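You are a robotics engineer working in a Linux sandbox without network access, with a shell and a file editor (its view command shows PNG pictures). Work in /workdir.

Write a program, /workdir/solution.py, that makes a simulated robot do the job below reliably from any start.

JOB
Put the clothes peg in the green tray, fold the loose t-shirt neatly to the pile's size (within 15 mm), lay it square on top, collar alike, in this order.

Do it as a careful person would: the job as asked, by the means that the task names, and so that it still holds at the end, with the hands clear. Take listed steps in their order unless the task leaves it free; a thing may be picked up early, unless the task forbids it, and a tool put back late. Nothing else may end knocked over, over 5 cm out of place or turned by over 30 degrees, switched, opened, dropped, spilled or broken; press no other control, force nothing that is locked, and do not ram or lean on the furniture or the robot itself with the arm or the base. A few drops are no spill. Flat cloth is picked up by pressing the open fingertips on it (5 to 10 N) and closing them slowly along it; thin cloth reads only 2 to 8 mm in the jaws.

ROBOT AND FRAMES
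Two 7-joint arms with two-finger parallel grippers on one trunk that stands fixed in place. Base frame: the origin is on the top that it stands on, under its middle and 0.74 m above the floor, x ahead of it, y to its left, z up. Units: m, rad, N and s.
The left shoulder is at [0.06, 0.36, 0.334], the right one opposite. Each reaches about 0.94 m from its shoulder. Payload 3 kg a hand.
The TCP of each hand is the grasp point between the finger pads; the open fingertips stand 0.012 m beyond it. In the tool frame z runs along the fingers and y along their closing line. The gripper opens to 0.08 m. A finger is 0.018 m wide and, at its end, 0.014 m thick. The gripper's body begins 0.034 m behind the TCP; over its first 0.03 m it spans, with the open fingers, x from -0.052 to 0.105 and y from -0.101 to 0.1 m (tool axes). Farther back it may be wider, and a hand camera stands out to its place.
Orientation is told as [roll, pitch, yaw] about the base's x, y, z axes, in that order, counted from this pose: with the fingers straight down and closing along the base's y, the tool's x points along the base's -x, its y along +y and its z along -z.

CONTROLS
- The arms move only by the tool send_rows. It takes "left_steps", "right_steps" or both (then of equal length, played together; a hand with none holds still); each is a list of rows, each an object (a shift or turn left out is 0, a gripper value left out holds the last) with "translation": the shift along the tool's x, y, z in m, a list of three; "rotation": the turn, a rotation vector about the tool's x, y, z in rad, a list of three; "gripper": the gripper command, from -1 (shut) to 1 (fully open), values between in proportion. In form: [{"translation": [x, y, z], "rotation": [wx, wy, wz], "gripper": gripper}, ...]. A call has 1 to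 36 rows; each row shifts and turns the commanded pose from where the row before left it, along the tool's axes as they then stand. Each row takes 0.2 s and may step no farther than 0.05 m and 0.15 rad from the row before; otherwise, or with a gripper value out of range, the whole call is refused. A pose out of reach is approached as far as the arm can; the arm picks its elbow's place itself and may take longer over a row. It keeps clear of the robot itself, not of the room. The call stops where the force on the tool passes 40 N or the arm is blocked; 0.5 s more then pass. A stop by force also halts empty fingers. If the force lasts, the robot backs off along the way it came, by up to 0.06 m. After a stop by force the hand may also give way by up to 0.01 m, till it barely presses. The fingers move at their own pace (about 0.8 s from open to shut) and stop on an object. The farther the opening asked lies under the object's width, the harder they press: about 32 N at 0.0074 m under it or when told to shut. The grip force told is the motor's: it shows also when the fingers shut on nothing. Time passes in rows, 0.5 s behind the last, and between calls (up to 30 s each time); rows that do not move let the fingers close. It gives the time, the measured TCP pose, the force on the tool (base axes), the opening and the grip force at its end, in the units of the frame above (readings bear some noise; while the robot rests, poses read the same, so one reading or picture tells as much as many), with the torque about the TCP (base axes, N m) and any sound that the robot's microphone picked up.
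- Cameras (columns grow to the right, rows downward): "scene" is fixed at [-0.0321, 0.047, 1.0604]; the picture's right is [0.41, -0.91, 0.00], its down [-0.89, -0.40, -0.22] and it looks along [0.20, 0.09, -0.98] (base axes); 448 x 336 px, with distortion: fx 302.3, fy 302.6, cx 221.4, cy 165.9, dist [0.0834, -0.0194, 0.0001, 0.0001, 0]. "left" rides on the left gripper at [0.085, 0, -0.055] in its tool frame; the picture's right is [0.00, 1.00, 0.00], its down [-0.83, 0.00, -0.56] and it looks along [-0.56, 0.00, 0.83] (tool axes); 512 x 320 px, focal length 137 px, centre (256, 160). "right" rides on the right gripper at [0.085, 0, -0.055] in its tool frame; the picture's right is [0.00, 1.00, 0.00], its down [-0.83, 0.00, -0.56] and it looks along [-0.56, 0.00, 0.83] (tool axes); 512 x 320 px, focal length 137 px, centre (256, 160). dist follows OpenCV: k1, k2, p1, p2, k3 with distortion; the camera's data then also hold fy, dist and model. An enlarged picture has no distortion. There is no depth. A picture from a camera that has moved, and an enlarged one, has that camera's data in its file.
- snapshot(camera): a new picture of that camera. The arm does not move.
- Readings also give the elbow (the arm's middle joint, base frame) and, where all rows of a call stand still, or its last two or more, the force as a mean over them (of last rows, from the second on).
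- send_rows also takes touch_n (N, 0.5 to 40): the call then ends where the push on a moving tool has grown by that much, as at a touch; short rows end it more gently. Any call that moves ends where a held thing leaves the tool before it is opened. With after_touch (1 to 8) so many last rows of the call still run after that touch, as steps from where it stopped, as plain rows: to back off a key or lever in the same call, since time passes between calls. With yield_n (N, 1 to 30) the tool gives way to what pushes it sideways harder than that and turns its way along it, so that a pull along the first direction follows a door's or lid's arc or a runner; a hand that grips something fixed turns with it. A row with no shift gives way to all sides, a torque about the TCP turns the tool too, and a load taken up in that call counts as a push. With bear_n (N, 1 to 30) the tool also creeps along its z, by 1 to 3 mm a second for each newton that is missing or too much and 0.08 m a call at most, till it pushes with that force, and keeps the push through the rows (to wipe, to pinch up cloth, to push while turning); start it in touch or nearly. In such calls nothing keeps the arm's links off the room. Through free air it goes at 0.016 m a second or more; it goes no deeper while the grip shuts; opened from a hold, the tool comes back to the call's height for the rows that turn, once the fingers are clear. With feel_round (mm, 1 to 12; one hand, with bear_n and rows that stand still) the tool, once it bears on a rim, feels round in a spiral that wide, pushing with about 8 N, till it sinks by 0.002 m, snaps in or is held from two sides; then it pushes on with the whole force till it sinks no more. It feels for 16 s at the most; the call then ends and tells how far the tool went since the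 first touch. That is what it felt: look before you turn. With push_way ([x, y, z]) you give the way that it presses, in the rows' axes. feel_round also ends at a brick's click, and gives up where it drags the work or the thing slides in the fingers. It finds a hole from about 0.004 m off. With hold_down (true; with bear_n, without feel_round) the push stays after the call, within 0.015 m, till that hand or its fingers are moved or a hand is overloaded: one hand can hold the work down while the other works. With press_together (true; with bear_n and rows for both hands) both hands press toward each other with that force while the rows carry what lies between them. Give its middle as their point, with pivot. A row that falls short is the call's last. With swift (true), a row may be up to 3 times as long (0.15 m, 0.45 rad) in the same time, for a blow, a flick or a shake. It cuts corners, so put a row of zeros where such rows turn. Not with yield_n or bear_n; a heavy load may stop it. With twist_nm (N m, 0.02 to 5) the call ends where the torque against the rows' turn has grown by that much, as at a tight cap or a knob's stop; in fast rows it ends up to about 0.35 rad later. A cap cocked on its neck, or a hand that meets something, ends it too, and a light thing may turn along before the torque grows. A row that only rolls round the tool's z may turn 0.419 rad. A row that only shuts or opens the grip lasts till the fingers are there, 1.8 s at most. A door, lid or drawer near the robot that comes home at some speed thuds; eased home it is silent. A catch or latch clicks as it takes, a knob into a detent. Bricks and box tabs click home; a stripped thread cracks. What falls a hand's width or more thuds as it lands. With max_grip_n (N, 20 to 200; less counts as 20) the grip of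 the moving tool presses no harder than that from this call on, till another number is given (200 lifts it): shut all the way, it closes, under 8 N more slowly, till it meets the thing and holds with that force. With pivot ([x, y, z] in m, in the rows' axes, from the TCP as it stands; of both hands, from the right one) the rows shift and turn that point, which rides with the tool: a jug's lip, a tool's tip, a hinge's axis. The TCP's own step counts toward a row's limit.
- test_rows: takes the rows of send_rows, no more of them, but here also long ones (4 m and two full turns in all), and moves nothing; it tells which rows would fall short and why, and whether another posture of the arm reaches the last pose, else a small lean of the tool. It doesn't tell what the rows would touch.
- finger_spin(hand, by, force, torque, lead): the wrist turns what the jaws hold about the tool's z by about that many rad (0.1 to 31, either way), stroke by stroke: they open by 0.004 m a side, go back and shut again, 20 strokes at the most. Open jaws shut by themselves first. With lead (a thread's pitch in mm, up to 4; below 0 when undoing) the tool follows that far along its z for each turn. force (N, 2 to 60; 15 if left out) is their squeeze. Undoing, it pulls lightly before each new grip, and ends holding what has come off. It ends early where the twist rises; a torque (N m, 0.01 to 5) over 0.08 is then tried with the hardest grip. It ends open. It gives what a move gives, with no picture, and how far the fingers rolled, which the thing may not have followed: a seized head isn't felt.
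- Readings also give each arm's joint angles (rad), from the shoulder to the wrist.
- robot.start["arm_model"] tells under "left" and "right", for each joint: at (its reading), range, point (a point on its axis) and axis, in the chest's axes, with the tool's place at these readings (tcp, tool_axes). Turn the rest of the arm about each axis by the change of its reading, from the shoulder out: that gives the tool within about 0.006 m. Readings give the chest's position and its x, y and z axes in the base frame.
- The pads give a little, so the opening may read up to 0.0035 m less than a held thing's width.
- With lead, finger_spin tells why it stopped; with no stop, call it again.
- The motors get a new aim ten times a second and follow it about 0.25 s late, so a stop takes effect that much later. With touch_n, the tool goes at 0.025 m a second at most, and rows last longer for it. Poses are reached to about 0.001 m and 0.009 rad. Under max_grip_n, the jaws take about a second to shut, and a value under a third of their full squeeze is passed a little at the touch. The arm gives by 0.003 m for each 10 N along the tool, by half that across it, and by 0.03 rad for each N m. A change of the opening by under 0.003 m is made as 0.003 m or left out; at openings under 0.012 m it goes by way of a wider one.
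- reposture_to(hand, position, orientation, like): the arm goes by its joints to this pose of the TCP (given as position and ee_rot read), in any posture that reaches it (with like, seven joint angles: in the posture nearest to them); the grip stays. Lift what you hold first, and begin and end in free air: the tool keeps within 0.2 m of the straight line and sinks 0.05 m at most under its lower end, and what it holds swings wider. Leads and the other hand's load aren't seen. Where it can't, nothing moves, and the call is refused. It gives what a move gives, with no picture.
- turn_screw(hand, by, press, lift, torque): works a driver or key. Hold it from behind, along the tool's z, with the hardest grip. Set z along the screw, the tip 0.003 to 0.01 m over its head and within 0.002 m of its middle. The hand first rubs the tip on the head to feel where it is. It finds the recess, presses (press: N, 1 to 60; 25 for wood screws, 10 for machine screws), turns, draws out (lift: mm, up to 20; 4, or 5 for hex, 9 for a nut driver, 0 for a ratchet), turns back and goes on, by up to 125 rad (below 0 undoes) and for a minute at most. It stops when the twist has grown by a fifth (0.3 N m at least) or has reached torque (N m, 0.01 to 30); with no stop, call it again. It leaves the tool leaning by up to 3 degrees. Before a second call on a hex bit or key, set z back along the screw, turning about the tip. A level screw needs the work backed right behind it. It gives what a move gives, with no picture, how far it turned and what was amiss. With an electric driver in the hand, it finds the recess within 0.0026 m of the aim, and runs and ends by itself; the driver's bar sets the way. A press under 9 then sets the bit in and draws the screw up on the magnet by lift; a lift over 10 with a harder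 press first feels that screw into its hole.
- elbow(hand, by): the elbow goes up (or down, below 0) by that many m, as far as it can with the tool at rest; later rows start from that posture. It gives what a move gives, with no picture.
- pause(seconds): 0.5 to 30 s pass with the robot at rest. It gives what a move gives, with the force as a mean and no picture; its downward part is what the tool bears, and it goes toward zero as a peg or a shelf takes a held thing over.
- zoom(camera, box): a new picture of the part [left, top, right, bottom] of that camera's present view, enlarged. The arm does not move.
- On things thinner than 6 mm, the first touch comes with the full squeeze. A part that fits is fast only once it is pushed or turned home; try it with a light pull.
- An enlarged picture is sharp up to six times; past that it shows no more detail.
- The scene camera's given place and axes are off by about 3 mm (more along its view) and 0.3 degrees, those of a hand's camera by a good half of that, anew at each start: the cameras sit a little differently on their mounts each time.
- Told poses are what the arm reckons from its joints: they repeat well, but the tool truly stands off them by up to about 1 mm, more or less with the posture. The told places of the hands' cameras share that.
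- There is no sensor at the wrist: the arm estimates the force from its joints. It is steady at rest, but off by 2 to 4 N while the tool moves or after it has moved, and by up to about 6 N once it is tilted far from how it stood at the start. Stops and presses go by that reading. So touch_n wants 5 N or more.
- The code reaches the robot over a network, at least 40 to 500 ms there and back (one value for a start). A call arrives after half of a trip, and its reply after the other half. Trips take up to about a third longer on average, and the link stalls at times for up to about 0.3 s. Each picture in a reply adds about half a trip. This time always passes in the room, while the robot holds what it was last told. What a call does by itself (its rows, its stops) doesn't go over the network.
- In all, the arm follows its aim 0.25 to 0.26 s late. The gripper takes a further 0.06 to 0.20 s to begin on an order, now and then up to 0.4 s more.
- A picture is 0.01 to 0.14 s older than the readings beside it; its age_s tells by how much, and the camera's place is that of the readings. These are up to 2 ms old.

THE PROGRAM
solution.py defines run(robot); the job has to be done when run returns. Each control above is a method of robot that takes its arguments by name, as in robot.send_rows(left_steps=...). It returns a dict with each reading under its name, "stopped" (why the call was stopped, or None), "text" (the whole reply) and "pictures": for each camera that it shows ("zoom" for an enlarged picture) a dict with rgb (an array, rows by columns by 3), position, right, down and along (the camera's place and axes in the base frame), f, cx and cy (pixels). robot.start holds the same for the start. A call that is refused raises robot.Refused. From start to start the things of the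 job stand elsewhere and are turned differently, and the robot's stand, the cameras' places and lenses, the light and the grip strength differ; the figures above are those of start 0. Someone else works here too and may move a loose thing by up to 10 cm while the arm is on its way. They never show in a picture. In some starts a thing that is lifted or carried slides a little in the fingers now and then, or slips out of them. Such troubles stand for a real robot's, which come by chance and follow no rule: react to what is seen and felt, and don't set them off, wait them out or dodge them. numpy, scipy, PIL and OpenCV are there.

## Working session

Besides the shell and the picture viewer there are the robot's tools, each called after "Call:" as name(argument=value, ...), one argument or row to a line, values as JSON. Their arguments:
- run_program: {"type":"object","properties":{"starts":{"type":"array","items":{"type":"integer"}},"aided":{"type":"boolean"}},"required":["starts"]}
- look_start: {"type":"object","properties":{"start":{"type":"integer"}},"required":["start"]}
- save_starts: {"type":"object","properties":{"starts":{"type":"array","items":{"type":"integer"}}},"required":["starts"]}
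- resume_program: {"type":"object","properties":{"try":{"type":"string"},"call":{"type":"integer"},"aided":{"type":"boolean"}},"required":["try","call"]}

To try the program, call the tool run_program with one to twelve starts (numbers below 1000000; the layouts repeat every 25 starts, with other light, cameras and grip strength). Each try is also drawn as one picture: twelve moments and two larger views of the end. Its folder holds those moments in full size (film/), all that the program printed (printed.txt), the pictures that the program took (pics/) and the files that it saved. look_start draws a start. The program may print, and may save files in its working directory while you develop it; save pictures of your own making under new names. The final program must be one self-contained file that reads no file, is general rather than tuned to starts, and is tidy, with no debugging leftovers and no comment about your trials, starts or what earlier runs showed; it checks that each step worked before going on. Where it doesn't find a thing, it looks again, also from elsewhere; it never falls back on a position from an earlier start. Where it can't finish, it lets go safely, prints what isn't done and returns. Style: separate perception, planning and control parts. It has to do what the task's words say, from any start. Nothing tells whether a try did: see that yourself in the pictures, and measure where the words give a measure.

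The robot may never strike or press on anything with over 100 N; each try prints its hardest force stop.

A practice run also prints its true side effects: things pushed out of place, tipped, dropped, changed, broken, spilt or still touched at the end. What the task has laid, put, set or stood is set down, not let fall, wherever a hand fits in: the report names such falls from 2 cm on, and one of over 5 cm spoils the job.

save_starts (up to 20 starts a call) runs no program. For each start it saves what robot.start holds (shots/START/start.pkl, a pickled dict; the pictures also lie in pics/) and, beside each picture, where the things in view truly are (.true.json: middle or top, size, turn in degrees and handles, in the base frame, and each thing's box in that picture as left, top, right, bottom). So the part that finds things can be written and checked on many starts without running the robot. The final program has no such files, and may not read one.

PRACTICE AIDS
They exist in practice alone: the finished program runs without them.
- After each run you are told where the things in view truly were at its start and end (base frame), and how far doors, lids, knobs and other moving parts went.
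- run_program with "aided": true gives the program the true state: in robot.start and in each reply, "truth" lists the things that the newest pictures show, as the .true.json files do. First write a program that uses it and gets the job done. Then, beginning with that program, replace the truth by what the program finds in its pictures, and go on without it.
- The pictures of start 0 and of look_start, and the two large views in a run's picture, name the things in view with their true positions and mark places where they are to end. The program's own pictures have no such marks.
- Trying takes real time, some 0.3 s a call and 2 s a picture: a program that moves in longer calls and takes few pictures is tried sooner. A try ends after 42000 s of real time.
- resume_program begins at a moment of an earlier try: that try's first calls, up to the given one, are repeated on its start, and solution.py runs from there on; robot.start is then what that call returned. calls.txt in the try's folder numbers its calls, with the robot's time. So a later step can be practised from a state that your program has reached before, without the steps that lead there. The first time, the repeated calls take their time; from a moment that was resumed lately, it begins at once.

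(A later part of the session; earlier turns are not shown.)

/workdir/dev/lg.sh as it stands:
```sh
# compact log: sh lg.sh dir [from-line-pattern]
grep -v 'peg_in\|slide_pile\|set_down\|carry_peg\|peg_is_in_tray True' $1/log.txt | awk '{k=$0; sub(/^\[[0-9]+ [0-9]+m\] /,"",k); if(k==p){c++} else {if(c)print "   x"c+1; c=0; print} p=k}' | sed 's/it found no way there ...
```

Call:
run_program(
  starts=[50,52,53,54,56,57,58,59,60,62,63,65],
  aided=true,
)

```text
start 50: the program ran to its end; ended at 423 s after 252 calls; force stops 0; side effects: none; picture: runs/052_start50/film.png
truly, at the start (base frame, m): clothes peg middle [0.101, -0.012, 0.007], turned -30.0 degrees; green tray top [0.377, 0.42, 0.004], turned 111.0 degrees; orange t-shirt middle [0.269, 0.153, 0.022], its own corners (two of the hem, then the upper outer ends) [[0.32, 0.132, 0.003], [0.262, 0.152, 0.002], [0.292, 0.219, 0.001], [0.214, 0.043, 0.002]], the middle of its top edge [0.212, 0.163, 0.002], 22% lying open; folded orange t-shirt middle [0.539, 0.228, 0.031], turned 42.0 degrees; folded orange t-shirt middle [0.54, 0.243, 0.01], turned 39.0 degrees; green tray middle [0.377, 0.42, 0.014], turned 21.0 degrees; price sign middle [0.291, 0.657, 0.067], turned 45.0 degrees
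truly, at the end (base frame, m): clothes peg middle [0.375, 0.417, 0.011], turned 23.0 degrees; green tray top [0.377, 0.42, 0.004], turned 111.0 degrees; orange t-shirt middle [0.547, 0.217, 0.056], its own corners (two of the hem, then the upper outer ends) [[0.491, 0.226, 0.045], [0.579, 0.305, 0.043], [0.531, 0.267, 0.043], [0.496, 0.245, 0.043]], the middle of its top edge [0.442, 0.298, 0.036], 32% lying open; folded orange t-shirt middle [0.538, 0.24, 0.01], turned 44.0 degrees; green tray middle [0.377, 0.42, 0.014], turned 21.0 degrees

start 52: the program ran to its end; ended at 583 s after 275 calls; force stops 0; side effects: none; picture: runs/052_start52/film.png
truly, at the start (base frame, m): clothes peg middle [0.127, 0.128, 0.007], turned 110.0 degrees; green tray top [0.515, 0.532, 0.004], turned 102.0 degrees; orange t-shirt middle [0.304, 0.225, 0.022], its own corners (two of the hem, then the upper outer ends) [[0.357, 0.241, 0.003], [0.3, 0.219, 0.002], [0.28, 0.29, 0.001], [0.333, 0.105, 0.001]], the middle of its top edge [0.254, 0.196, 0.002], 22% lying open; folded orange t-shirt middle [0.592, 0.246, 0.031], turned 46.0 degrees; green tray middle [0.515, 0.532, 0.014], turned 12.0 degrees; price sign middle [0.362, 0.727, 0.067], turned 45.0 degrees; folded orange t-shirt middle [0.589, 0.258, 0.01], turned 44.0 degrees
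truly, at the end (base frame, m): clothes peg middle [0.514, 0.532, 0.011], turned -167.0 degrees; green tray top [0.515, 0.532, 0.004], turned 102.0 degrees; orange t-shirt middle [0.605, 0.233, 0.052], its own corners (two of the hem, then the upper outer ends) [[0.533, 0.241, 0.045], [0.623, 0.343, 0.048], [0.581, 0.3, 0.043], [0.539, 0.267, 0.043]], the middle of its top edge [0.497, 0.313, 0.039], 36% lying open

start 53: the program ran to its end; ended at 462 s after 228 calls; force stops 1, the hardest at 40 N; side effects: none; picture: runs/052_start53/film.png
truly, at the start (base frame, m): clothes peg middle [0.148, -0.014, 0.007], turned -112.0 degrees; green tray top [0.335, 0.396, 0.004], turned 141.0 degrees; orange t-shirt middle [0.225, 0.105, 0.022], its own corners (two of the hem, then the upper outer ends) [[0.276, 0.127, 0.003], [0.221, 0.099, 0.002], [0.193, 0.168, 0.001], [0.266, -0.011, 0.002]], the middle of its top edge [0.178, 0.071, 0.002], 22% lying open; green tray middle [0.335, 0.396, 0.014], turned 51.0 degrees; folded orange t-shirt middle [0.569, 0.266, 0.031], turned 36.0 degrees; folded orange t-shirt middle [0.573, 0.283, 0.01], turned 33.0 degrees; price sign middle [0.291, 0.657, 0.067], turned 45.0 degrees
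truly, at the end (base frame, m): clothes peg middle [0.337, 0.409, 0.011], turned -124.0 degrees; green tray top [0.343, 0.417, 0.004], turned 146.0 degrees; orange t-shirt middle [0.549, 0.252, 0.045], its own corners (two of the hem, then the upper outer ends) [[0.469, 0.215, 0.004], [0.661, 0.327, 0.016], [0.573, 0.362, 0.043], [0.437, 0.292, 0.027]], the middle of its top edge [0.459, 0.343, 0.007], 40% lying open; folded orange t-shirt middle [0.567, 0.268, 0.031], turned 36.0 degrees; folded orange t-shirt middle [0.572, 0.284, 0.01], turned 33.0 degrees

start 54: the program ran to its end; ended at 997 s after 516 calls; force stops 0; side effects: stall pile was pushed out of place; picture: runs/052_start54/film.png
truly, at the start (base frame, m): clothes peg middle [0.284, -0.054, 0.007], turned -136.0 degrees; green tray top [0.638, -0.353, 0.004], turned 19.0 degrees; orange t-shirt middle [0.289, -0.348, 0.022], its own corners (two of the hem, then the upper outer ends) [[0.312, -0.398, 0.003], [0.283, -0.344, 0.002], [0.351, -0.315, 0.001], [0.173, -0.391, 0.002]], the middle of its top edge [0.254, -0.302, 0.002], 22% lying open; folded orange t-shirt middle [0.495, -0.619, 0.031], turned -49.0 degrees; folded orange t-shirt middle [0.51, -0.621, 0.01], turned -51.0 degrees; green tray middle [0.638, -0.353, 0.014], turned -71.0 degrees; price sign middle [0.833, -0.326, 0.067], turned -45.0 degrees
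truly, at the end (base frame, m): clothes peg middle [0.639, -0.356, 0.011], turned 80.0 degrees; green tray top [0.638, -0.353, 0.004], turned 19.0 degrees; orange t-shirt middle [0.539, -0.572, 0.055], its own corners (two of the hem, then the upper outer ends) [[0.5, -0.489, 0.009], [0.592, -0.58, 0.048], [0.63, -0.58, 0.048], [0.536, -0.501, 0.043]], the middle of its top edge [0.636, -0.479, 0.041], 32% lying open; folded orange t-shirt middle [0.558, -0.564, 0.031], turned -49.0 degrees; folded orange t-shirt middle [0.571, -0.565, 0.01], turned -50.0 degrees; green tray middle [0.638, -0.353, 0.014], turned -71.0 degrees
Not done: put the pile back in its place.

start 56: the program ran to its end; ended at 477 s after 267 calls; force stops 2, the hardest at 40 N; side effects: none; picture: runs/052_start56/film.png
truly, at the start (base frame, m): clothes peg middle [0.134, -0.011, 0.007], turned -15.0 degrees; green tray top [0.353, 0.462, 0.004], turned 121.0 degrees; orange t-shirt middle [0.265, 0.078, 0.022], its own corners (two of the hem, then the upper outer ends) [[0.32, 0.083, 0.003], [0.259, 0.074, 0.002], [0.255, 0.147, 0.001], [0.268, -0.045, 0.002]], the middle of its top edge [0.21, 0.06, 0.002], 22% lying open; price sign middle [0.291, 0.657, 0.067], turned 45.0 degrees; green tray middle [0.353, 0.462, 0.014], turned 31.0 degrees; folded orange t-shirt middle [0.467, 0.229, 0.031], turned 48.0 degrees; folded orange t-shirt middle [0.462, 0.242, 0.01], turned 46.0 degrees
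truly, at the end (base frame, m): clothes peg middle [0.356, 0.475, 0.011], turned 3.0 degrees; green tray top [0.356, 0.475, 0.004], turned 119.0 degrees; orange t-shirt middle [0.491, 0.204, 0.054], its own corners (two of the hem, then the upper outer ends) [[0.396, 0.145, 0.022], [0.506, 0.308, 0.05], [0.46, 0.261, 0.048], [0.42, 0.185, 0.043]], the middle of its top edge [0.378, 0.276, 0.043], 33% lying open; folded orange t-shirt middle [0.473, 0.224, 0.031], turned 53.0 degrees

start 57: the program ran to its end; ended at 526 s after 244 calls; force stops 0; side effects: none; picture: runs/052_start57/film.png
truly, at the start (base frame, m): clothes peg middle [0.126, 0.016, 0.007], turned 80.0 degrees; green tray top [0.338, 0.506, 0.004], turned 132.0 degrees; orange t-shirt middle [0.339, 0.224, 0.022], its own corners (two of the hem, then the upper outer ends) [[0.395, 0.221, 0.003], [0.333, 0.221, 0.002], [0.34, 0.294, 0.001], [0.323, 0.102, 0.002]], the middle of its top edge [0.282, 0.215, 0.002], 22% lying open; green tray middle [0.338, 0.506, 0.014], turned 42.0 degrees; price sign middle [0.362, 0.727, 0.067], turned 45.0 degrees; folded orange t-shirt middle [0.67, 0.357, 0.031], turned 39.0 degrees; folded orange t-shirt middle [0.674, 0.374, 0.01], turned 37.0 degrees
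truly, at the end (base frame, m): clothes peg middle [0.337, 0.506, 0.011], turned 64.0 degrees; green tray top [0.338, 0.506, 0.004], turned 132.0 degrees; orange t-shirt middle [0.669, 0.345, 0.043], its own corners (two of the hem, then the upper outer ends) [[0.562, 0.315, 0.002], [0.748, 0.412, 0.025], [0.738, 0.47, 0.001], [0.549, 0.347, 0.006]], the middle of its top edge [0.571, 0.455, 0.034], 45% lying open

start 58: the program ran to its end; ended at 848 s after 426 calls; force stops 0; side effects: none; picture: runs/052_start58/film.png
truly, at the start (base frame, m): clothes peg middle [0.093, 0.199, 0.007], turned -95.0 degrees; green tray top [0.373, 0.457, 0.004], turned 166.0 degrees; orange t-shirt middle [0.373, 0.206, 0.022], its own corners (two of the hem, then the upper outer ends) [[0.427, 0.22, 0.003], [0.368, 0.201, 0.002], [0.352, 0.273, 0.001], [0.394, 0.085, 0.001]], the middle of its top edge [0.321, 0.18, 0.002], 22% lying open; green tray middle [0.373, 0.457, 0.014], turned 76.0 degrees; folded orange t-shirt middle [0.656, 0.36, 0.031], turned 60.0 degrees; price sign middle [0.362, 0.727, 0.067], turned 45.0 degrees; folded orange t-shirt middle [0.646, 0.369, 0.01], turned 58.0 degrees
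truly, at the end (base frame, m): clothes peg middle [0.373, 0.453, 0.01], turned -105.0 degrees; green tray top [0.374, 0.457, 0.004], turned 166.0 degrees; orange t-shirt middle [0.337, 0.153, 0.003], its own corners (two of the hem, then the upper outer ends) [[0.323, -0.113, 0.018], [0.082, 0.078, 0.017], [0.221, 0.385, 0.008], [0.597, 0.092, 0.006]], the middle of its top edge [0.462, 0.31, 0.002], 98% lying open; folded orange t-shirt middle [0.656, 0.36, 0.031], turned 60.0 degrees; folded orange t-shirt middle [0.646, 0.369, 0.01], turned 58.0 degrees

start 59: the program ran to its end; ended at 427 s after 237 calls; force stops 0; side effects: none; picture: runs/052_start59/film.png
truly, at the start (base frame, m): clothes peg middle [0.12, -0.003, 0.007], turned -87.0 degrees; green tray top [0.407, 0.563, 0.004], turned 157.0 degrees; orange t-shirt middle [0.361, 0.198, 0.022], its own corners (two of the hem, then the upper outer ends) [[0.414, 0.215, 0.003], [0.356, 0.192, 0.002], [0.335, 0.263, 0.001], [0.391, 0.078, 0.001]], the middle of its top edge [0.311, 0.168, 0.002], 22% lying open; green tray middle [0.407, 0.563, 0.014], turned 67.0 degrees; price sign middle [0.362, 0.727, 0.067], turned 45.0 degrees; folded orange t-shirt middle [0.6, 0.351, 0.031], turned 57.0 degrees; folded orange t-shirt middle [0.59, 0.36, 0.01], turned 54.0 degrees
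truly, at the end (base frame, m): clothes peg middle [0.403, 0.564, 0.011], turned 99.0 degrees; green tray top [0.407, 0.563, 0.004], turned 157.0 degrees; orange t-shirt middle [0.63, 0.343, 0.053], its own corners (two of the hem, then the upper outer ends) [[0.549, 0.318, 0.05], [0.64, 0.434, 0.05], [0.601, 0.398, 0.043], [0.54, 0.328, 0.043]], the middle of its top edge [0.514, 0.421, 0.035], 33% lying open; folded orange t-shirt middle [0.611, 0.348, 0.031], turned 59.0 degrees; folded orange t-shirt middle [0.6, 0.353, 0.01], turned 57.0 degrees

start 60: the program ran to its end; ended at 631 s after 288 calls; force stops 0; side effects: none; picture: runs/052_start60/film.png
truly, at the start (base frame, m): clothes peg middle [0.134, 0.109, 0.007], turned -106.0 degrees; green tray top [0.366, 0.447, 0.004], turned 153.0 degrees; orange t-shirt middle [0.401, 0.164, 0.022], its own corners (two of the hem, then the upper outer ends) [[0.454, 0.179, 0.003], [0.396, 0.159, 0.002], [0.378, 0.23, 0.001], [0.426, 0.043, 0.002]], the middle of its top edge [0.35, 0.136, 0.002], 22% lying open; green tray middle [0.366, 0.447, 0.014], turned 63.0 degrees; price sign middle [0.362, 0.727, 0.067], turned 45.0 degrees; folded orange t-shirt middle [0.655, 0.346, 0.031], turned 35.0 degrees; folded orange t-shirt middle [0.659, 0.362, 0.01], turned 32.0 degrees
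truly, at the end (base frame, m): clothes peg middle [0.365, 0.442, 0.011], turned 65.0 degrees; green tray top [0.366, 0.447, 0.004], turned 153.0 degrees; orange t-shirt middle [0.666, 0.346, 0.047], its own corners (two of the hem, then the upper outer ends) [[0.555, 0.309, 0.002], [0.694, 0.463, 0.023], [0.712, 0.469, 0.019], [0.551, 0.315, 0.02]], the middle of its top edge [0.616, 0.446, 0.043], 37% lying open; folded orange t-shirt middle [0.645, 0.355, 0.031], turned 37.0 degrees; folded orange t-shirt middle [0.65, 0.371, 0.01], turned 34.0 degrees

start 62: the program ran to its end; ended at 560 s after 291 calls; force stops 1, the hardest at 51 N; side effects: none; picture: runs/052_start62/film.png
truly, at the start (base frame, m): clothes peg middle [0.126, 0.004, 0.007], turned -87.0 degrees; green tray top [0.411, 0.49, 0.004], turned 169.0 degrees; orange t-shirt middle [0.236, 0.111, 0.022], its own corners (two of the hem, then the upper outer ends) [[0.292, 0.105, 0.003], [0.23, 0.108, 0.002], [0.24, 0.181, 0.001], [0.215, -0.01, 0.002]], the middle of its top edge [0.179, 0.104, 0.002], 22% lying open; green tray middle [0.411, 0.49, 0.014], turned 79.0 degrees; folded orange t-shirt middle [0.54, 0.268, 0.031], turned 59.0 degrees; price sign middle [0.291, 0.657, 0.067], turned 45.0 degrees; folded orange t-shirt middle [0.53, 0.276, 0.01], turned 56.0 degrees
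truly, at the end (base frame, m): clothes peg middle [0.408, 0.489, 0.011], turned -103.0 degrees; green tray top [0.411, 0.49, 0.004], turned 169.0 degrees; orange t-shirt middle [0.569, 0.258, 0.055], its own corners (two of the hem, then the upper outer ends) [[0.505, 0.233, 0.046], [0.583, 0.358, 0.051], [0.536, 0.326, 0.051], [0.494, 0.251, 0.043]], the middle of its top edge [0.456, 0.332, 0.042], 31% lying open; folded orange t-shirt middle [0.554, 0.267, 0.031], turned 63.0 degrees; folded orange t-shirt middle [0.543, 0.273, 0.01], turned 60.0 degrees; green tray middle [0.411, 0.49, 0.014], turned 79.0 degrees

start 63: the program ran to its end; ended at 813 s after 366 calls; force stops 3, the hardest at 48 N; side effects: none; picture: runs/052_start63/film.png
truly, at the start (base frame, m): clothes peg middle [0.12, 0.08, 0.007], turned -98.0 degrees; green tray top [0.399, 0.535, 0.004], turned 166.0 degrees; orange t-shirt middle [0.35, 0.151, 0.022], its own corners (two of the hem, then the upper outer ends) [[0.403, 0.135, 0.003], [0.343, 0.149, 0.002], [0.367, 0.219, 0.001], [0.306, 0.036, 0.002]], the middle of its top edge [0.292, 0.155, 0.002], 22% lying open; green tray middle [0.399, 0.535, 0.014], turned 76.0 degrees; price sign middle [0.362, 0.727, 0.067], turned 45.0 degrees
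truly, at the end (base frame, m): clothes peg middle [0.396, 0.537, 0.011], turned -98.0 degrees; green tray top [0.399, 0.534, 0.004], turned 166.0 degrees; orange t-shirt middle [0.685, 0.368, 0.055], its own corners (two of the hem, then the upper outer ends) [[0.615, 0.35, 0.053], [0.703, 0.451, 0.044], [0.658, 0.443, 0.046], [0.609, 0.365, 0.043]], the middle of its top edge [0.569, 0.448, 0.042], 33% lying open; folded orange t-shirt middle [0.665, 0.377, 0.031], turned 56.0 degrees; folded orange t-shirt middle [0.655, 0.386, 0.01], turned 54.0 degrees

start 65: the program ran to its end; ended at 475 s after 264 calls; force stops 0; side effects: stall pile was pushed out of place; picture: runs/052_start65/film.png
truly, at the start (base frame, m): clothes peg middle [0.102, -0.216, 0.007], turned 77.0 degrees; green tray top [0.606, -0.293, 0.004], turned 49.0 degrees; orange t-shirt middle [0.329, -0.349, 0.022], its own corners (two of the hem, then the upper outer ends) [[0.323, -0.404, 0.003], [0.326, -0.342, 0.002], [0.399, -0.353, 0.001], [0.208, -0.327, 0.002]], the middle of its top edge [0.323, -0.292, 0.002], 22% lying open; folded orange t-shirt middle [0.446, -0.625, 0.031], turned -40.0 degrees; folded orange t-shirt middle [0.458, -0.618, 0.01], turned -42.0 degrees; green tray middle [0.606, -0.293, 0.014], turned -41.0 degrees
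truly, at the end (base frame, m): clothes peg middle [0.61, -0.293, 0.011], turned 160.0 degrees; green tray top [0.606, -0.293, 0.004], turned 49.0 degrees; orange t-shirt middle [0.532, -0.564, 0.046], its own corners (two of the hem, then the upper outer ends) [[0.454, -0.464, 0.002], [0.64, -0.574, 0.032], [0.639, -0.545, 0.043], [0.511, -0.425, 0.037]], the middle of its top edge [0.657, -0.52, 0.036], 38% lying open
Not done: put the pile back in its place.
```

```bash
cd /workdir; ls runs | tail -15; cat dev/lg2.sh; cat dev/x1.py; cat /tmp/all.txt | tail -40
```

```text
051_start37
051_start48
051_start5
052_start50
052_start52
052_start53
052_start54
052_start56
052_start57
052_start58
052_start59
052_start60
052_start62
052_start63
052_start65
# very compact log
W=170 sh dev/lg.sh $1 | sed '/Traceback/,$d' | grep -v 'choose \[\|rehearsed\|see_pile\|drag_pile\|parking_place\|as much as was asked\|REFUSED\|  x[0-9]\|shape Shape\|< lay_flat\|> fold_and\|< spread_by\|whole False\|stacking_place' | sed 's/^\[\([0-9]*\) [0-9]*m\]/\1/; s/C(\[[^]]*\],area /C(/; s/,print False//; s/,print True/,P/; s/hem (.*/hem/; s/shut {\(.*\)}/{\1}/; s/shake \[[^]]*\]/z/; s/Shape(Box([^)]*))//; s/STOPPED send_rows stopped in//' | tr '\n' '|' | sed 's/  */ /g'; echo
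CAP=100
STARTS=[50,52,53,54,56,57,58,59,60,62,63,65]
K=STARTS.index(startno()) if startno() in STARTS else 0
SCOOP=0.06 if K%2==0 else 0.0
_sm=stack_move
def stack_move(shape,pile,side,inset=EDGE_INSET): return _sm(shape,pile,side,0.04 if K%3==2 else EDGE_INSET)
_call=Hands.call
def shots(s):
    for c in HANDS: _call(s,'snapshot',camera=c)
    with contextlib.suppress(KeyError): s.picture('scene',s.planner.room.pile.centre,0.3)
def _cc(s,control,**k):
    r=_call(s,control,**k)
    if control=='pause' and k['seconds']>1: shots(s); STATE['stacking']=True
    return r
Hands.call=_cc
_lg=Hands.let_go
def _l(s,*a):
    if STATE.pop('stacking',0): shots(s)
    _lg(s,*a)
Hands.let_go=_l
def experiment(job):
    job.survey(); job.put_peg_in_tray(); log('SCOOP',SCOOP,K)
    for _ in range(2):
        job.make_room(); job.attempt(job.fold_and_stack,job.lay_flat(),0.03)
        if job.load: break
    pile=job.room.pile
    stack_fault(job.hands.look(pile.centre,0.26),pile)
    if time.time()-T0<60*85:
        c=pile.local(np.array(STATE['truth']['corners'])[:,:2]); c=c[np.argsort(c[:,0])[:2]].mean(0)
        bo=bars_over; globals()['bars_over']=lambda p,a: bo(p,-a)
        m=stack_move(ideal_shape(Box(pile.world(c-[0.2,0]),pile.angle,(0,0)),0.2,0.092),pile,-job.room.stacking_side())
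        for p in m.paths.values(): p[0,2]+=pile.height
        log('> restack'); job.attempt(job.hands.handle,3*[m])
        stack_fault(job.hands.look(pile.centre,0.26),pile)
3 calls 355 cpu 200 pile off 0.007 shirt [-0.006  0.   ] [0.232 0.184] peg True 

5 calls 204 cpu 33 pile off 0.006 shirt [-0.008 -0.   ] [0.231 0.184] peg True 

6 calls 234 cpu 59 pile off 0.002 shirt [-0.006 -0.   ] [0.232 0.184] peg True 

7 calls 185 cpu 62 pile off 0.000 shirt [-0.008  0.001] [0.231 0.183] peg True 

9 calls 264 cpu 58 pile off 0.019 shirt [-0.007  0.018] [0.232 0.184] peg True 

8 calls 199 cpu 79 pile off 0.000 shirt [-0.007  0.   ] [0.231 0.184] peg True 

10 calls 196 cpu 60 pile off 0.000 shirt [-0.01  0.  ] [0.23  0.185] peg True 

11 calls 246 cpu 68 pile off 0.008 shirt [-0.009 -0.   ] [0.232 0.183] peg True 

12 calls 229 cpu 61 pile off 0.005 shirt [-0.01   0.001] [0.231 0.184] peg True 

14 calls 230 cpu 73 pile off 0.003 shirt [-0.005  0.   ] [0.232 0.184] peg True 

13 calls 360 cpu 114 pile off 0.018 shirt [-0.01  0.  ] [0.231 0.184] peg True 

15 calls 218 cpu 30 pile off 0.017 shirt [-0.005 -0.   ] [0.233 0.184] peg True 

16 calls 221 cpu 83 pile off 0.003 shirt [-0.007  0.001] [0.232 0.184] peg True 

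17 calls 225 cpu 72 pile off 0.004 shirt [-0.008  0.   ] [0.232 0.184] peg True 

18 calls 223 cpu 77 pile off 0.001 shirt [-0.009  0.001] [0.232 0.185] peg True 

19 calls 232 cpu 63 pile off 0.001 shirt [-0.009  0.   ] [0.231 0.184] peg True 

21 calls 231 cpu 49 pile off 0.003 shirt [-0.006  0.   ] [0.233 0.184] peg True 

Not done: put the pile back in its place. 23 calls 251 cpu 85 pile off 0.113 shirt [-0.008 -0.002] [0.232 0.184] peg True 

20 calls 456 cpu 156 pile off 0.006 shirt [-0.008  0.   ] [0.231 0.184] peg True 

Not done ['fold the t-shirt neatly and lay it on the pile'] the t-shirt could not be laid flat 24 calls 795 cpu 192 pile off 0.000 shirt [0.23  0.186] [0.364 0.494] peg True 
```

```bash
cd /workdir; cat src/70_job.py
```

```text
# ================================================================ the job

LOAD_HEIGHT = 0.03


class Job:
    def __init__(self, robot):
        chest = np.array(robot.start["chest position"])
        self.planner = ArmPlanner({hand: Arm(hand, robot.start["arm_model"][hand], chest) for hand in HANDS}, None)
        self.robot, self.hands = robot, Hands(robot, self.planner)
        self.undone = ["put the peg in the tray", "fold the t-shirt neatly and lay it on the pile"]
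        self.shirt_spot = self.work_spot = self.workplace = self.held = None
        self.load = 0.0

    @property
    def room(self):
        return self.planner.room

    def do(self):
        self.survey()
        self.put_peg_in_tray()
        del self.undone[0]
        for tolerance in (0.012, 0.013, 0.015, 0.025):
            if self.load:
                self.attempt(self.take_off_pile)
            self.make_room()
            if self.attempt(self.fold_and_stack, self.lay_flat(), tolerance):
                del self.undone[0]
                return
        raise Trouble("the t-shirt did not come out neat")

    def attempt(self, step, *arguments):
        """Runs a step. If it goes wrong, sets down what is held and returns None."""
        try:
            return step(*arguments)
        except Trouble:
            self.hands.set_down(self.work_spot)
            return None

    # ---------------------------------------------------------------- finding things

    def look_round(self):
        """Pictures to all sides, taken by rolling the wrists where they are."""
        pictures = []
        for hand, roll in itertools.product(HANDS, (1.3, -0.8, -2.85)):
            if self.hands.reposture(hand, np.r_[self.hands.joints()[hand][:6], roll]):
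                pictures.append(self.hands.call("snapshot", camera=hand)["pictures"][hand])
        return pictures

    def search_spots(self):
        """Places from which the table in reach can be searched."""
        spots = area_points(Box(self.room.table.centre, self.room.table.angle, self.room.table.size - 0.4), 0.3)
        spots = spots[np.max([self.room.ease(hand, spots) for hand in HANDS], 0) > -0.05]
        return list(spots[np.argsort(dist(spots, (0.35, 0.0)))])

    def survey(self):
        pictures = list(self.robot.start["pictures"].values()) + self.look_round()
        further = None
        while True:
            survey = Survey(pictures)
            table = survey.table()
            tray_spot, spots = survey.tray_spot(table), survey.cloth_spots(table)
            rough = Box(np.mean(spots or [WORK_AREA.centre], 0), 0.0, (0.2, 0.2), PILE_HEIGHT)
            self.planner.room = Room(table, rough, rough, [])
            if tray_spot is not None and len(spots) == 2 and self.identify(table, tray_spot, spots, pictures):
                return
            further = self.search_spots() if further is None else further
            if not further:
                raise Trouble("the tray, the pile and the loose t-shirt were not all found")
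            pictures.append(self.hands.look(further.pop(0), 0.4))

    def identify(self, table, tray_spot, spots, pictures):
        """Looks closely at the tray and at the two patches of cloth, of which the squarer one is the pile."""
        pictures += [self.hands.look(spot, 0.26) for spot in (*spots, tray_spot)]
        tray = find_tray(pictures[-1], tray_spot)
        boxes = [find_pile(picture, spot) for picture, spot in zip(pictures[-3:], spots)]
        which = int(boxes[1][1] > boxes[0][1])
        pile, fill = boxes[which]
        if tray is None or fill < 0.83:
            return False
        self.shirt_spot = spots[1 - which]
        known = [tray, pile, around(self.shirt_spot, 0.22)]
        self.planner.room = Room(table, pile, tray, Survey(pictures).other_things(table, known))
        self.work_spot = spread_places(self.room, 1, False).best()[0][0].world([0.16, 0])
        return True

    def see_shirt(self, radius=0.31, z=0.004):
        """The loose shirt, whole if that can be."""
        cloth, spots = None, [self.shirt_spot, *self.search_spots()]
        for tries in range(len(spots)):
            spot = cloth.centre if cloth else spots[tries]
            cloth = find_cloth(self.hands.look(spot, radius + 0.04 * tries), spot, self.room, z)
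            if cloth and (cloth.whole or tries >= 2):
                self.shirt_spot = cloth.centre
                return cloth
        raise Trouble("the loose t-shirt was not found")

    def see_pile(self, spot):
        """Finds the pile again, whose size and whose collar's end are known."""
        old = self.room.pile
        for radius in (0.22, 0.3, 0.36):
            box, fill = find_pile(self.hands.look(spot, radius), spot, PILE_HEIGHT + self.load)
            if fill > 0.75:
                self.room.pile = Box(box.centre, old.angle + wrap(box.angle - old.angle, math.pi / 2), old.size, old.height)
                return box
        raise Trouble("the pile was not found again")

    # ---------------------------------------------------------------- the peg

    def peg_in(self, picture, spot, size):
        free = lambda points: (np.minimum(self.room.fixed_gap(points), self.room.pile.gap(points)) > 0.005) & (
            self.room.table.gap(points) < -0.01)
        return find_peg(picture, around(spot, size), free)

    def peg_is_in_tray(self):
        picture = self.hands.look(self.room.tray.centre, 0.17)
        tray = self.room.tray = find_tray(picture, self.room.tray.centre) or self.room.tray
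        peg = find_peg(picture, around(tray.centre, 0.25), lambda points: tray.gap(points) < -0.01, 0.004)
        return peg is not None and tray.gap(peg.corners()).max() < 0.004

    def put_peg_in_tray(self):
        for spot in 2 * [self.shirt_spot, self.work_spot, *self.search_spots()]:
            peg = self.peg_in(self.hands.look(spot, 0.36), spot, 0.75)
            if peg and self.attempt(self.move_peg, peg) and self.peg_is_in_tray():
                return
        if not self.peg_is_in_tray():
            raise Trouble("the peg was not found or could not be moved")

    def move_peg(self, peg):
        """Carries the peg to the tray or, if no hand reaches both, to where the other hand can take it over."""
        try:
            return self.carry_peg(peg, self.room.tray)
        except NoRoom:
            self.carry_peg(peg, handover_place(self.room, self.see_shirt()))
            return False

    def carry_peg(self, peg, place):
        hands = self.hands
        for _ in range(4):
            move, route, idle = self.planner.choose(peg_moves(self.planner, peg, place), enough=0.004)
            (hand, path), aimed = next(iter(route.items())), peg
            hands.hover(route, idle)
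            picture = hands.picture(hand, aimed.centre, 0.15)
            peg = self.peg_in(picture, aimed.centre, 0.14) or self.peg_in(picture, aimed.centre, 0.32)
            if peg is None:
                return False
            if dist(peg.centre, aimed.centre) < 0.012 and abs(wrap(peg.angle - aimed.angle, math.pi)) < 0.2:
                break
        path[:4, :2] += peg.centre - aimed.centre
        if not hands.descend(route, 0.034, touch_n=12) or hands.shut({hand: 0.0}) or hands.opening(hand) > 0.025:
            hands.set_opening([hand], 0.04)
            raise Trouble("the fingers got no hold of the peg")
        hands.carry({hand: path[3:5]}, move.step)
        if place is self.room.tray:
            self.room.tray = find_tray(hands.picture(hand, place.centre, 0.2), place.centre) or place
            path[4:, :2] += self.room.tray.centre - place.centre
            path[4:, 5] += np.clip(wrap(self.room.tray.angle - place.angle, math.pi), -0.5, 0.5)
        hands.carry({hand: [raised(path[5], path[5, 2] + 0.04)]}, move.step)
        hands.play({hand: [path[5]]}, step=0.01, touch_n=6)
        hands.let_go(move, route)
        return True

    # ---------------------------------------------------------------- the pile

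    def drag_pile(self, goal, cloth):
        """Slides the bare pile to a place, looking after each stroke; the fingertips creep on it, so they go farther."""
        for _ in range(7):
            pile = self.room.pile
            turn = wrap(goal.angle - pile.angle)
            stops = (dist(pile.centre, goal.centre) > 0.008 or abs(turn) > 0.07) and drag_stops(self.room, goal, cloth)
            if not stops:
                return
            shift = unit(stops[0] - pile.centre) * min(dist(stops[0], pile.centre), 0.2)
            self.hands.drag(drag_moves(pile, 1.12 * shift + 0.003 * unit(shift), 1.3 * turn))
            self.see_pile(pile.centre + shift)

    def make_room(self):
        cloth = self.see_shirt(0.26)
        outside = lambda points: 0.01 - cloth.depth(points)
        self.attempt(self.drag_pile, parking_place(self.room, outside), outside)
        self.workplace = Workplace(self.planner)

    def check_pile(self):
        """Looks where the pile is. If somebody has moved it, it belongs there from now on."""
        old = self.room.pile
        self.see_pile(old.centre)
        if dist(self.room.pile.centre, old.centre) > 0.04 > dist(old.centre, self.room.pile_home.centre):
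            self.room.pile_home = self.room.pile

    def return_pile(self):
        """Pushes the pile back to where it stood, looking after each push. Returns whether it is there."""
        for _ in range(5):
            pile = self.room.pile
            if is_home(self.room, pile):
                break
            goal = (homeward_stops(self.room, pile) or [self.room.pile_home.centre])[0]
            most = 1.5 * dist(pile.centre, goal)
            self.room.pile = Box(pile.centre, pile.angle, pile.size)
            try:
                _, route, idle = self.planner.choose(push_moves(pile, goal, np.clip(wrap(self.room.pile_home.angle - pile.angle), -most, most)))
            finally:
                self.room.pile = pile
            self.hands.push(route, idle)
            self.see_pile(goal)
        return is_home(self.room, self.room.pile)

    # ---------------------------------------------------------------- spreading the shirt

    def hang_frames(self, near):
        order = sorted(HANDS, key=lambda hand: -dist(SHOULDER[hand], self.room.pile_home.centre))
        return {hand: hang_places(self.room, hand, near).best()[0][0] for hand in order}

    def hang(self, moves):
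        """Lifts the shirt with one hand and lets its end trail on the table. Returns that hand."""
        move, route = self.hands.take(moves, enough=0.0)
        (holder, path), = self.hands.refit(move, route).items()
        self.hands.carry({holder: path[:-2]}, move.step)
        return holder

    def take_off_pile(self):
        pile = self.room.pile
        grip = pose(pile.world([0.06, 0.06]), pile.height + PINCH_HEIGHT + 0.003, pile.angle)
        self.hang(hang_move(hand, grip, frame) for hand, frame in self.hang_frames(self.work_spot).items())
        self.load, self.shirt_spot = 0.0, self.work_spot
        self.hands.set_down(self.work_spot)

    def hang_and_spread(self, cloth, failures):
        """Lets the shirt hang from a corner, takes its lowest point with the other hand and lays it out between them."""
        frames = self.hang_frames(self.workplace.spreading[0][0].centre)
        corners = fresh_corners(cloth, self.held or [cloth.centre])
        holder = self.hang(hang_move(hand, pinch_pose(self.room, corner, turn), frames[hand])
                           for corner in corners[failures % len(corners):] + corners for hand in frames
                           for turn in PINCH_TURNS if self.room.ease(hand, corner.point) > -0.06)
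        spot = frames[holder].world([0.06, 0])
        tail = find_cloth(self.hands.look(spot, 0.19, holder), spot, self.room)
        if tail is None:
            raise Trouble("the t-shirt did not hang from the hand")
        held, tip = self.hands.pose(holder), tail_corner(tail, direction(frames[holder].angle))
        grips = [{holder: held, OTHER[holder]: pinch_pose(self.room, tip, turn)} for turn in PINCH_TURNS]
        self.spread(grips, dist(tip.point, held[:2]) + held[2] - 0.03, staying=self.hands.joints([holder]))
        return "hung"

    def spread(self, grips, span, **choice):
        moves = (spread_move(two, span, *place) for two in grips for place in self.workplace.spreading)
        self.note_landing(self.hands.handle(moves, **choice))

    def note_landing(self, move):
        self.shirt_spot, self.held = move.landing_spot(), [path[-1, :2] for path in move.paths.values()]

    def spread_by(self, corners):
        """Takes two corners of the lying shirt and lays it out between them."""
        pairs = sorted(itertools.permutations(corners), key=lambda two: -self.room.pair_ease(two[0].point, two[1].point))
        grips = [{hand: pinch_pose(self.room, corner, turn) for hand, corner, turn in zip(HANDS, pairs[0], turns)}
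                 for turns in itertools.product(PINCH_TURNS, repeat=2)]
        self.spread(grips, dist(corners[0].point, corners[1].point) + 0.02)
        return "spread"

    def lay_by_hem(self, hem, face_up, may_turn=True):
        """Lays the shirt face down by its hem where it can be folded."""
        inward, face = unit(left_of(hem[1] - hem[0])), -1 if face_up else 1
        try:
            move, route = self.hands.take(
                hem_move(*hem[::side * face], inward, frame, side) for frame, side in 2 * self.workplace.folding)
        except NoRoom:
            if may_turn:
                return self.lay_by_hem(*self.turn_hem(hem, inward, face_up), may_turn=False)
            raise
        self.hands.lay(move, route)
        self.note_landing(move)
        return "laid"

    def turn_hem(self, hem, inward, face_up):
        """Puts the hem down where either hand reaches either corner. Returns it, and whether the face is now up."""
        grabs = sorted((1, -1), key=lambda grab: -self.room.pair_ease(*hem[::grab]))
        options = {hem_move(*hem[::grab], inward, frame, side, RUMPLED_LENGTH): (frame, face_up == (grab == side))
                   for grab in grabs for frame, side in 2 * self.workplace.swapping}
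        move = self.hands.handle(options)
        self.note_landing(move)
        frame, face_up = options[move]
        hem = corners_near(self.see_shirt(0.25), hem_corners(frame, 1))
        if hem is None:
            raise Trouble("the hem did not stay where it was put")
        return hem, face_up

    def lay_flat(self):
        """Works the shirt till it lies flat and face down. Returns its shape."""
        done, self.held = [], None
        for _ in range(30):
            cloth = self.see_shirt()
            hem = cloth.hem()
            if hem and done[-1:] == ["laid"] and not cloth.shows_print:
                if lies_flat(spread_shape(cloth, hem), 0.012):
                    return spread_shape(cloth, hem)
                done.append("uneven")
            since = list(itertools.takewhile(lambda step: step != "hung", reversed(done)))
            if hem and since[:1] == ["uneven"] and since.count("uneven") == 2:
                done.append(self.attempt(self.spread_by, outer_corners(cloth, spread_shape(cloth, hem))))
            elif hem and len(since) < 12 and since.count(None) < 3:
                done.append(self.attempt(self.lay_by_hem, hem, cloth.shows_print))
            elif done and since in ([], ["spread"]) and cloth.size > UNFURLED_AREA:
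                done.append(self.attempt(self.spread_by, sleeve_tips(cloth, self.held)))
            else:
                done.append(self.attempt(self.hang_and_spread, cloth, since.count(None)))
        raise Trouble("the t-shirt could not be laid flat")

    # ---------------------------------------------------------------- folding and stacking

    def fold(self, shape, moves, middle, radius, z):
        """Makes a fold and measures the shirt, now round that middle. A try that left it as it was is made again."""
        for _ in range(3):
            done = self.attempt(self.hands.handle, 2 * moves)
            self.shirt_spot = shape.at(*middle)
            cloth = self.see_shirt(radius, z)
            if done:
                return Shape(cloth.outline, shape.frame.centre, shape.frame.angle)
            if np.abs(cloth.depth(shape.outline)).max() > 0.02:
                break
        raise Trouble("a fold could not be made")

    def fold_sides(self, flat, width):
        """Folds both sides of the flat shirt in, a little more at the hem. Returns the strip."""
        lines = width / 2 - np.array([0.004, 0.0])
        shape = self.fold(flat, side_fold_moves(flat, 1, lines), (SHIRT_LENGTH / 2, -0.04), 0.28, 0.004)
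        misses = np.array([shape.edge(1, *part).mean() for part in ((0.03, 0.12), (0.27, 0.36))]) - lines
        if np.abs(misses).max() > 0.025:
            raise Trouble("the first side was not folded in straight")
        moves = side_fold_moves(shape, -1, 0.7 * misses - lines)
        return self.fold(shape, moves, (SHIRT_LENGTH / 2, 0), 0.26, 0.008).centred(0.03, 0.36)

    def stack(self, package, inset):
        """Lays the folded shirt on the pile, which is first slid to where both hands reach over it."""
        self.check_pile()
        for _ in range(3):
            self.drag_pile(stacking_place(self.planner, package), box_around(package.outline).gap)
            with contextlib.suppress(NoRoom):
                self.hands.handle(4 * [stack_move(package, self.room.pile, self.room.stacking_side(), inset)])
                self.load = LOAD_HEIGHT
                return
        raise NoRoom("the hands do not reach over the pile")

    def fold_and_stack(self, flat, tolerance):
        length, width = np.minimum(self.room.pile.size, LARGEST_FOLD)
        strip = self.fold_sides(flat, width - 0.005)
        if strip_fault(strip, width) > tolerance:
            raise Trouble("the sides were not folded in neatly")
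        package = self.fold(strip, cross_fold_moves(strip, length), (0.32, 0), 0.2, 0.014).centred(0.25, 0.38)
        missing = length - package.neck()[0]
        if package_fault(package, length - missing, width) > tolerance or abs(missing) > 0.01 + tolerance:
            raise Trouble("the t-shirt was not folded across neatly")
        self.stack(package, EDGE_INSET + np.clip(missing, 0.0, 0.02))
        return stack_fault(self.hands.look(self.room.pile.centre, 0.24, highest=0.24), self.room.pile) < tolerance + 0.003

    def finish(self):
        """Lets go of everything and puts the pile back where it was."""
        if self.work_spot is not None:
            self.hands.set_down(self.work_spot)
            if not any(self.attempt(self.return_pile) for _ in range(2)):
                print("Not done: put the pile back in its place.")


def run(robot):
    job = Job(robot)
    try:
        job.do()
    except (Trouble, robot.Refused) as trouble:
        print(f"Not done: {', '.join(job.undone)} ({trouble}).")
    job.finish()
```

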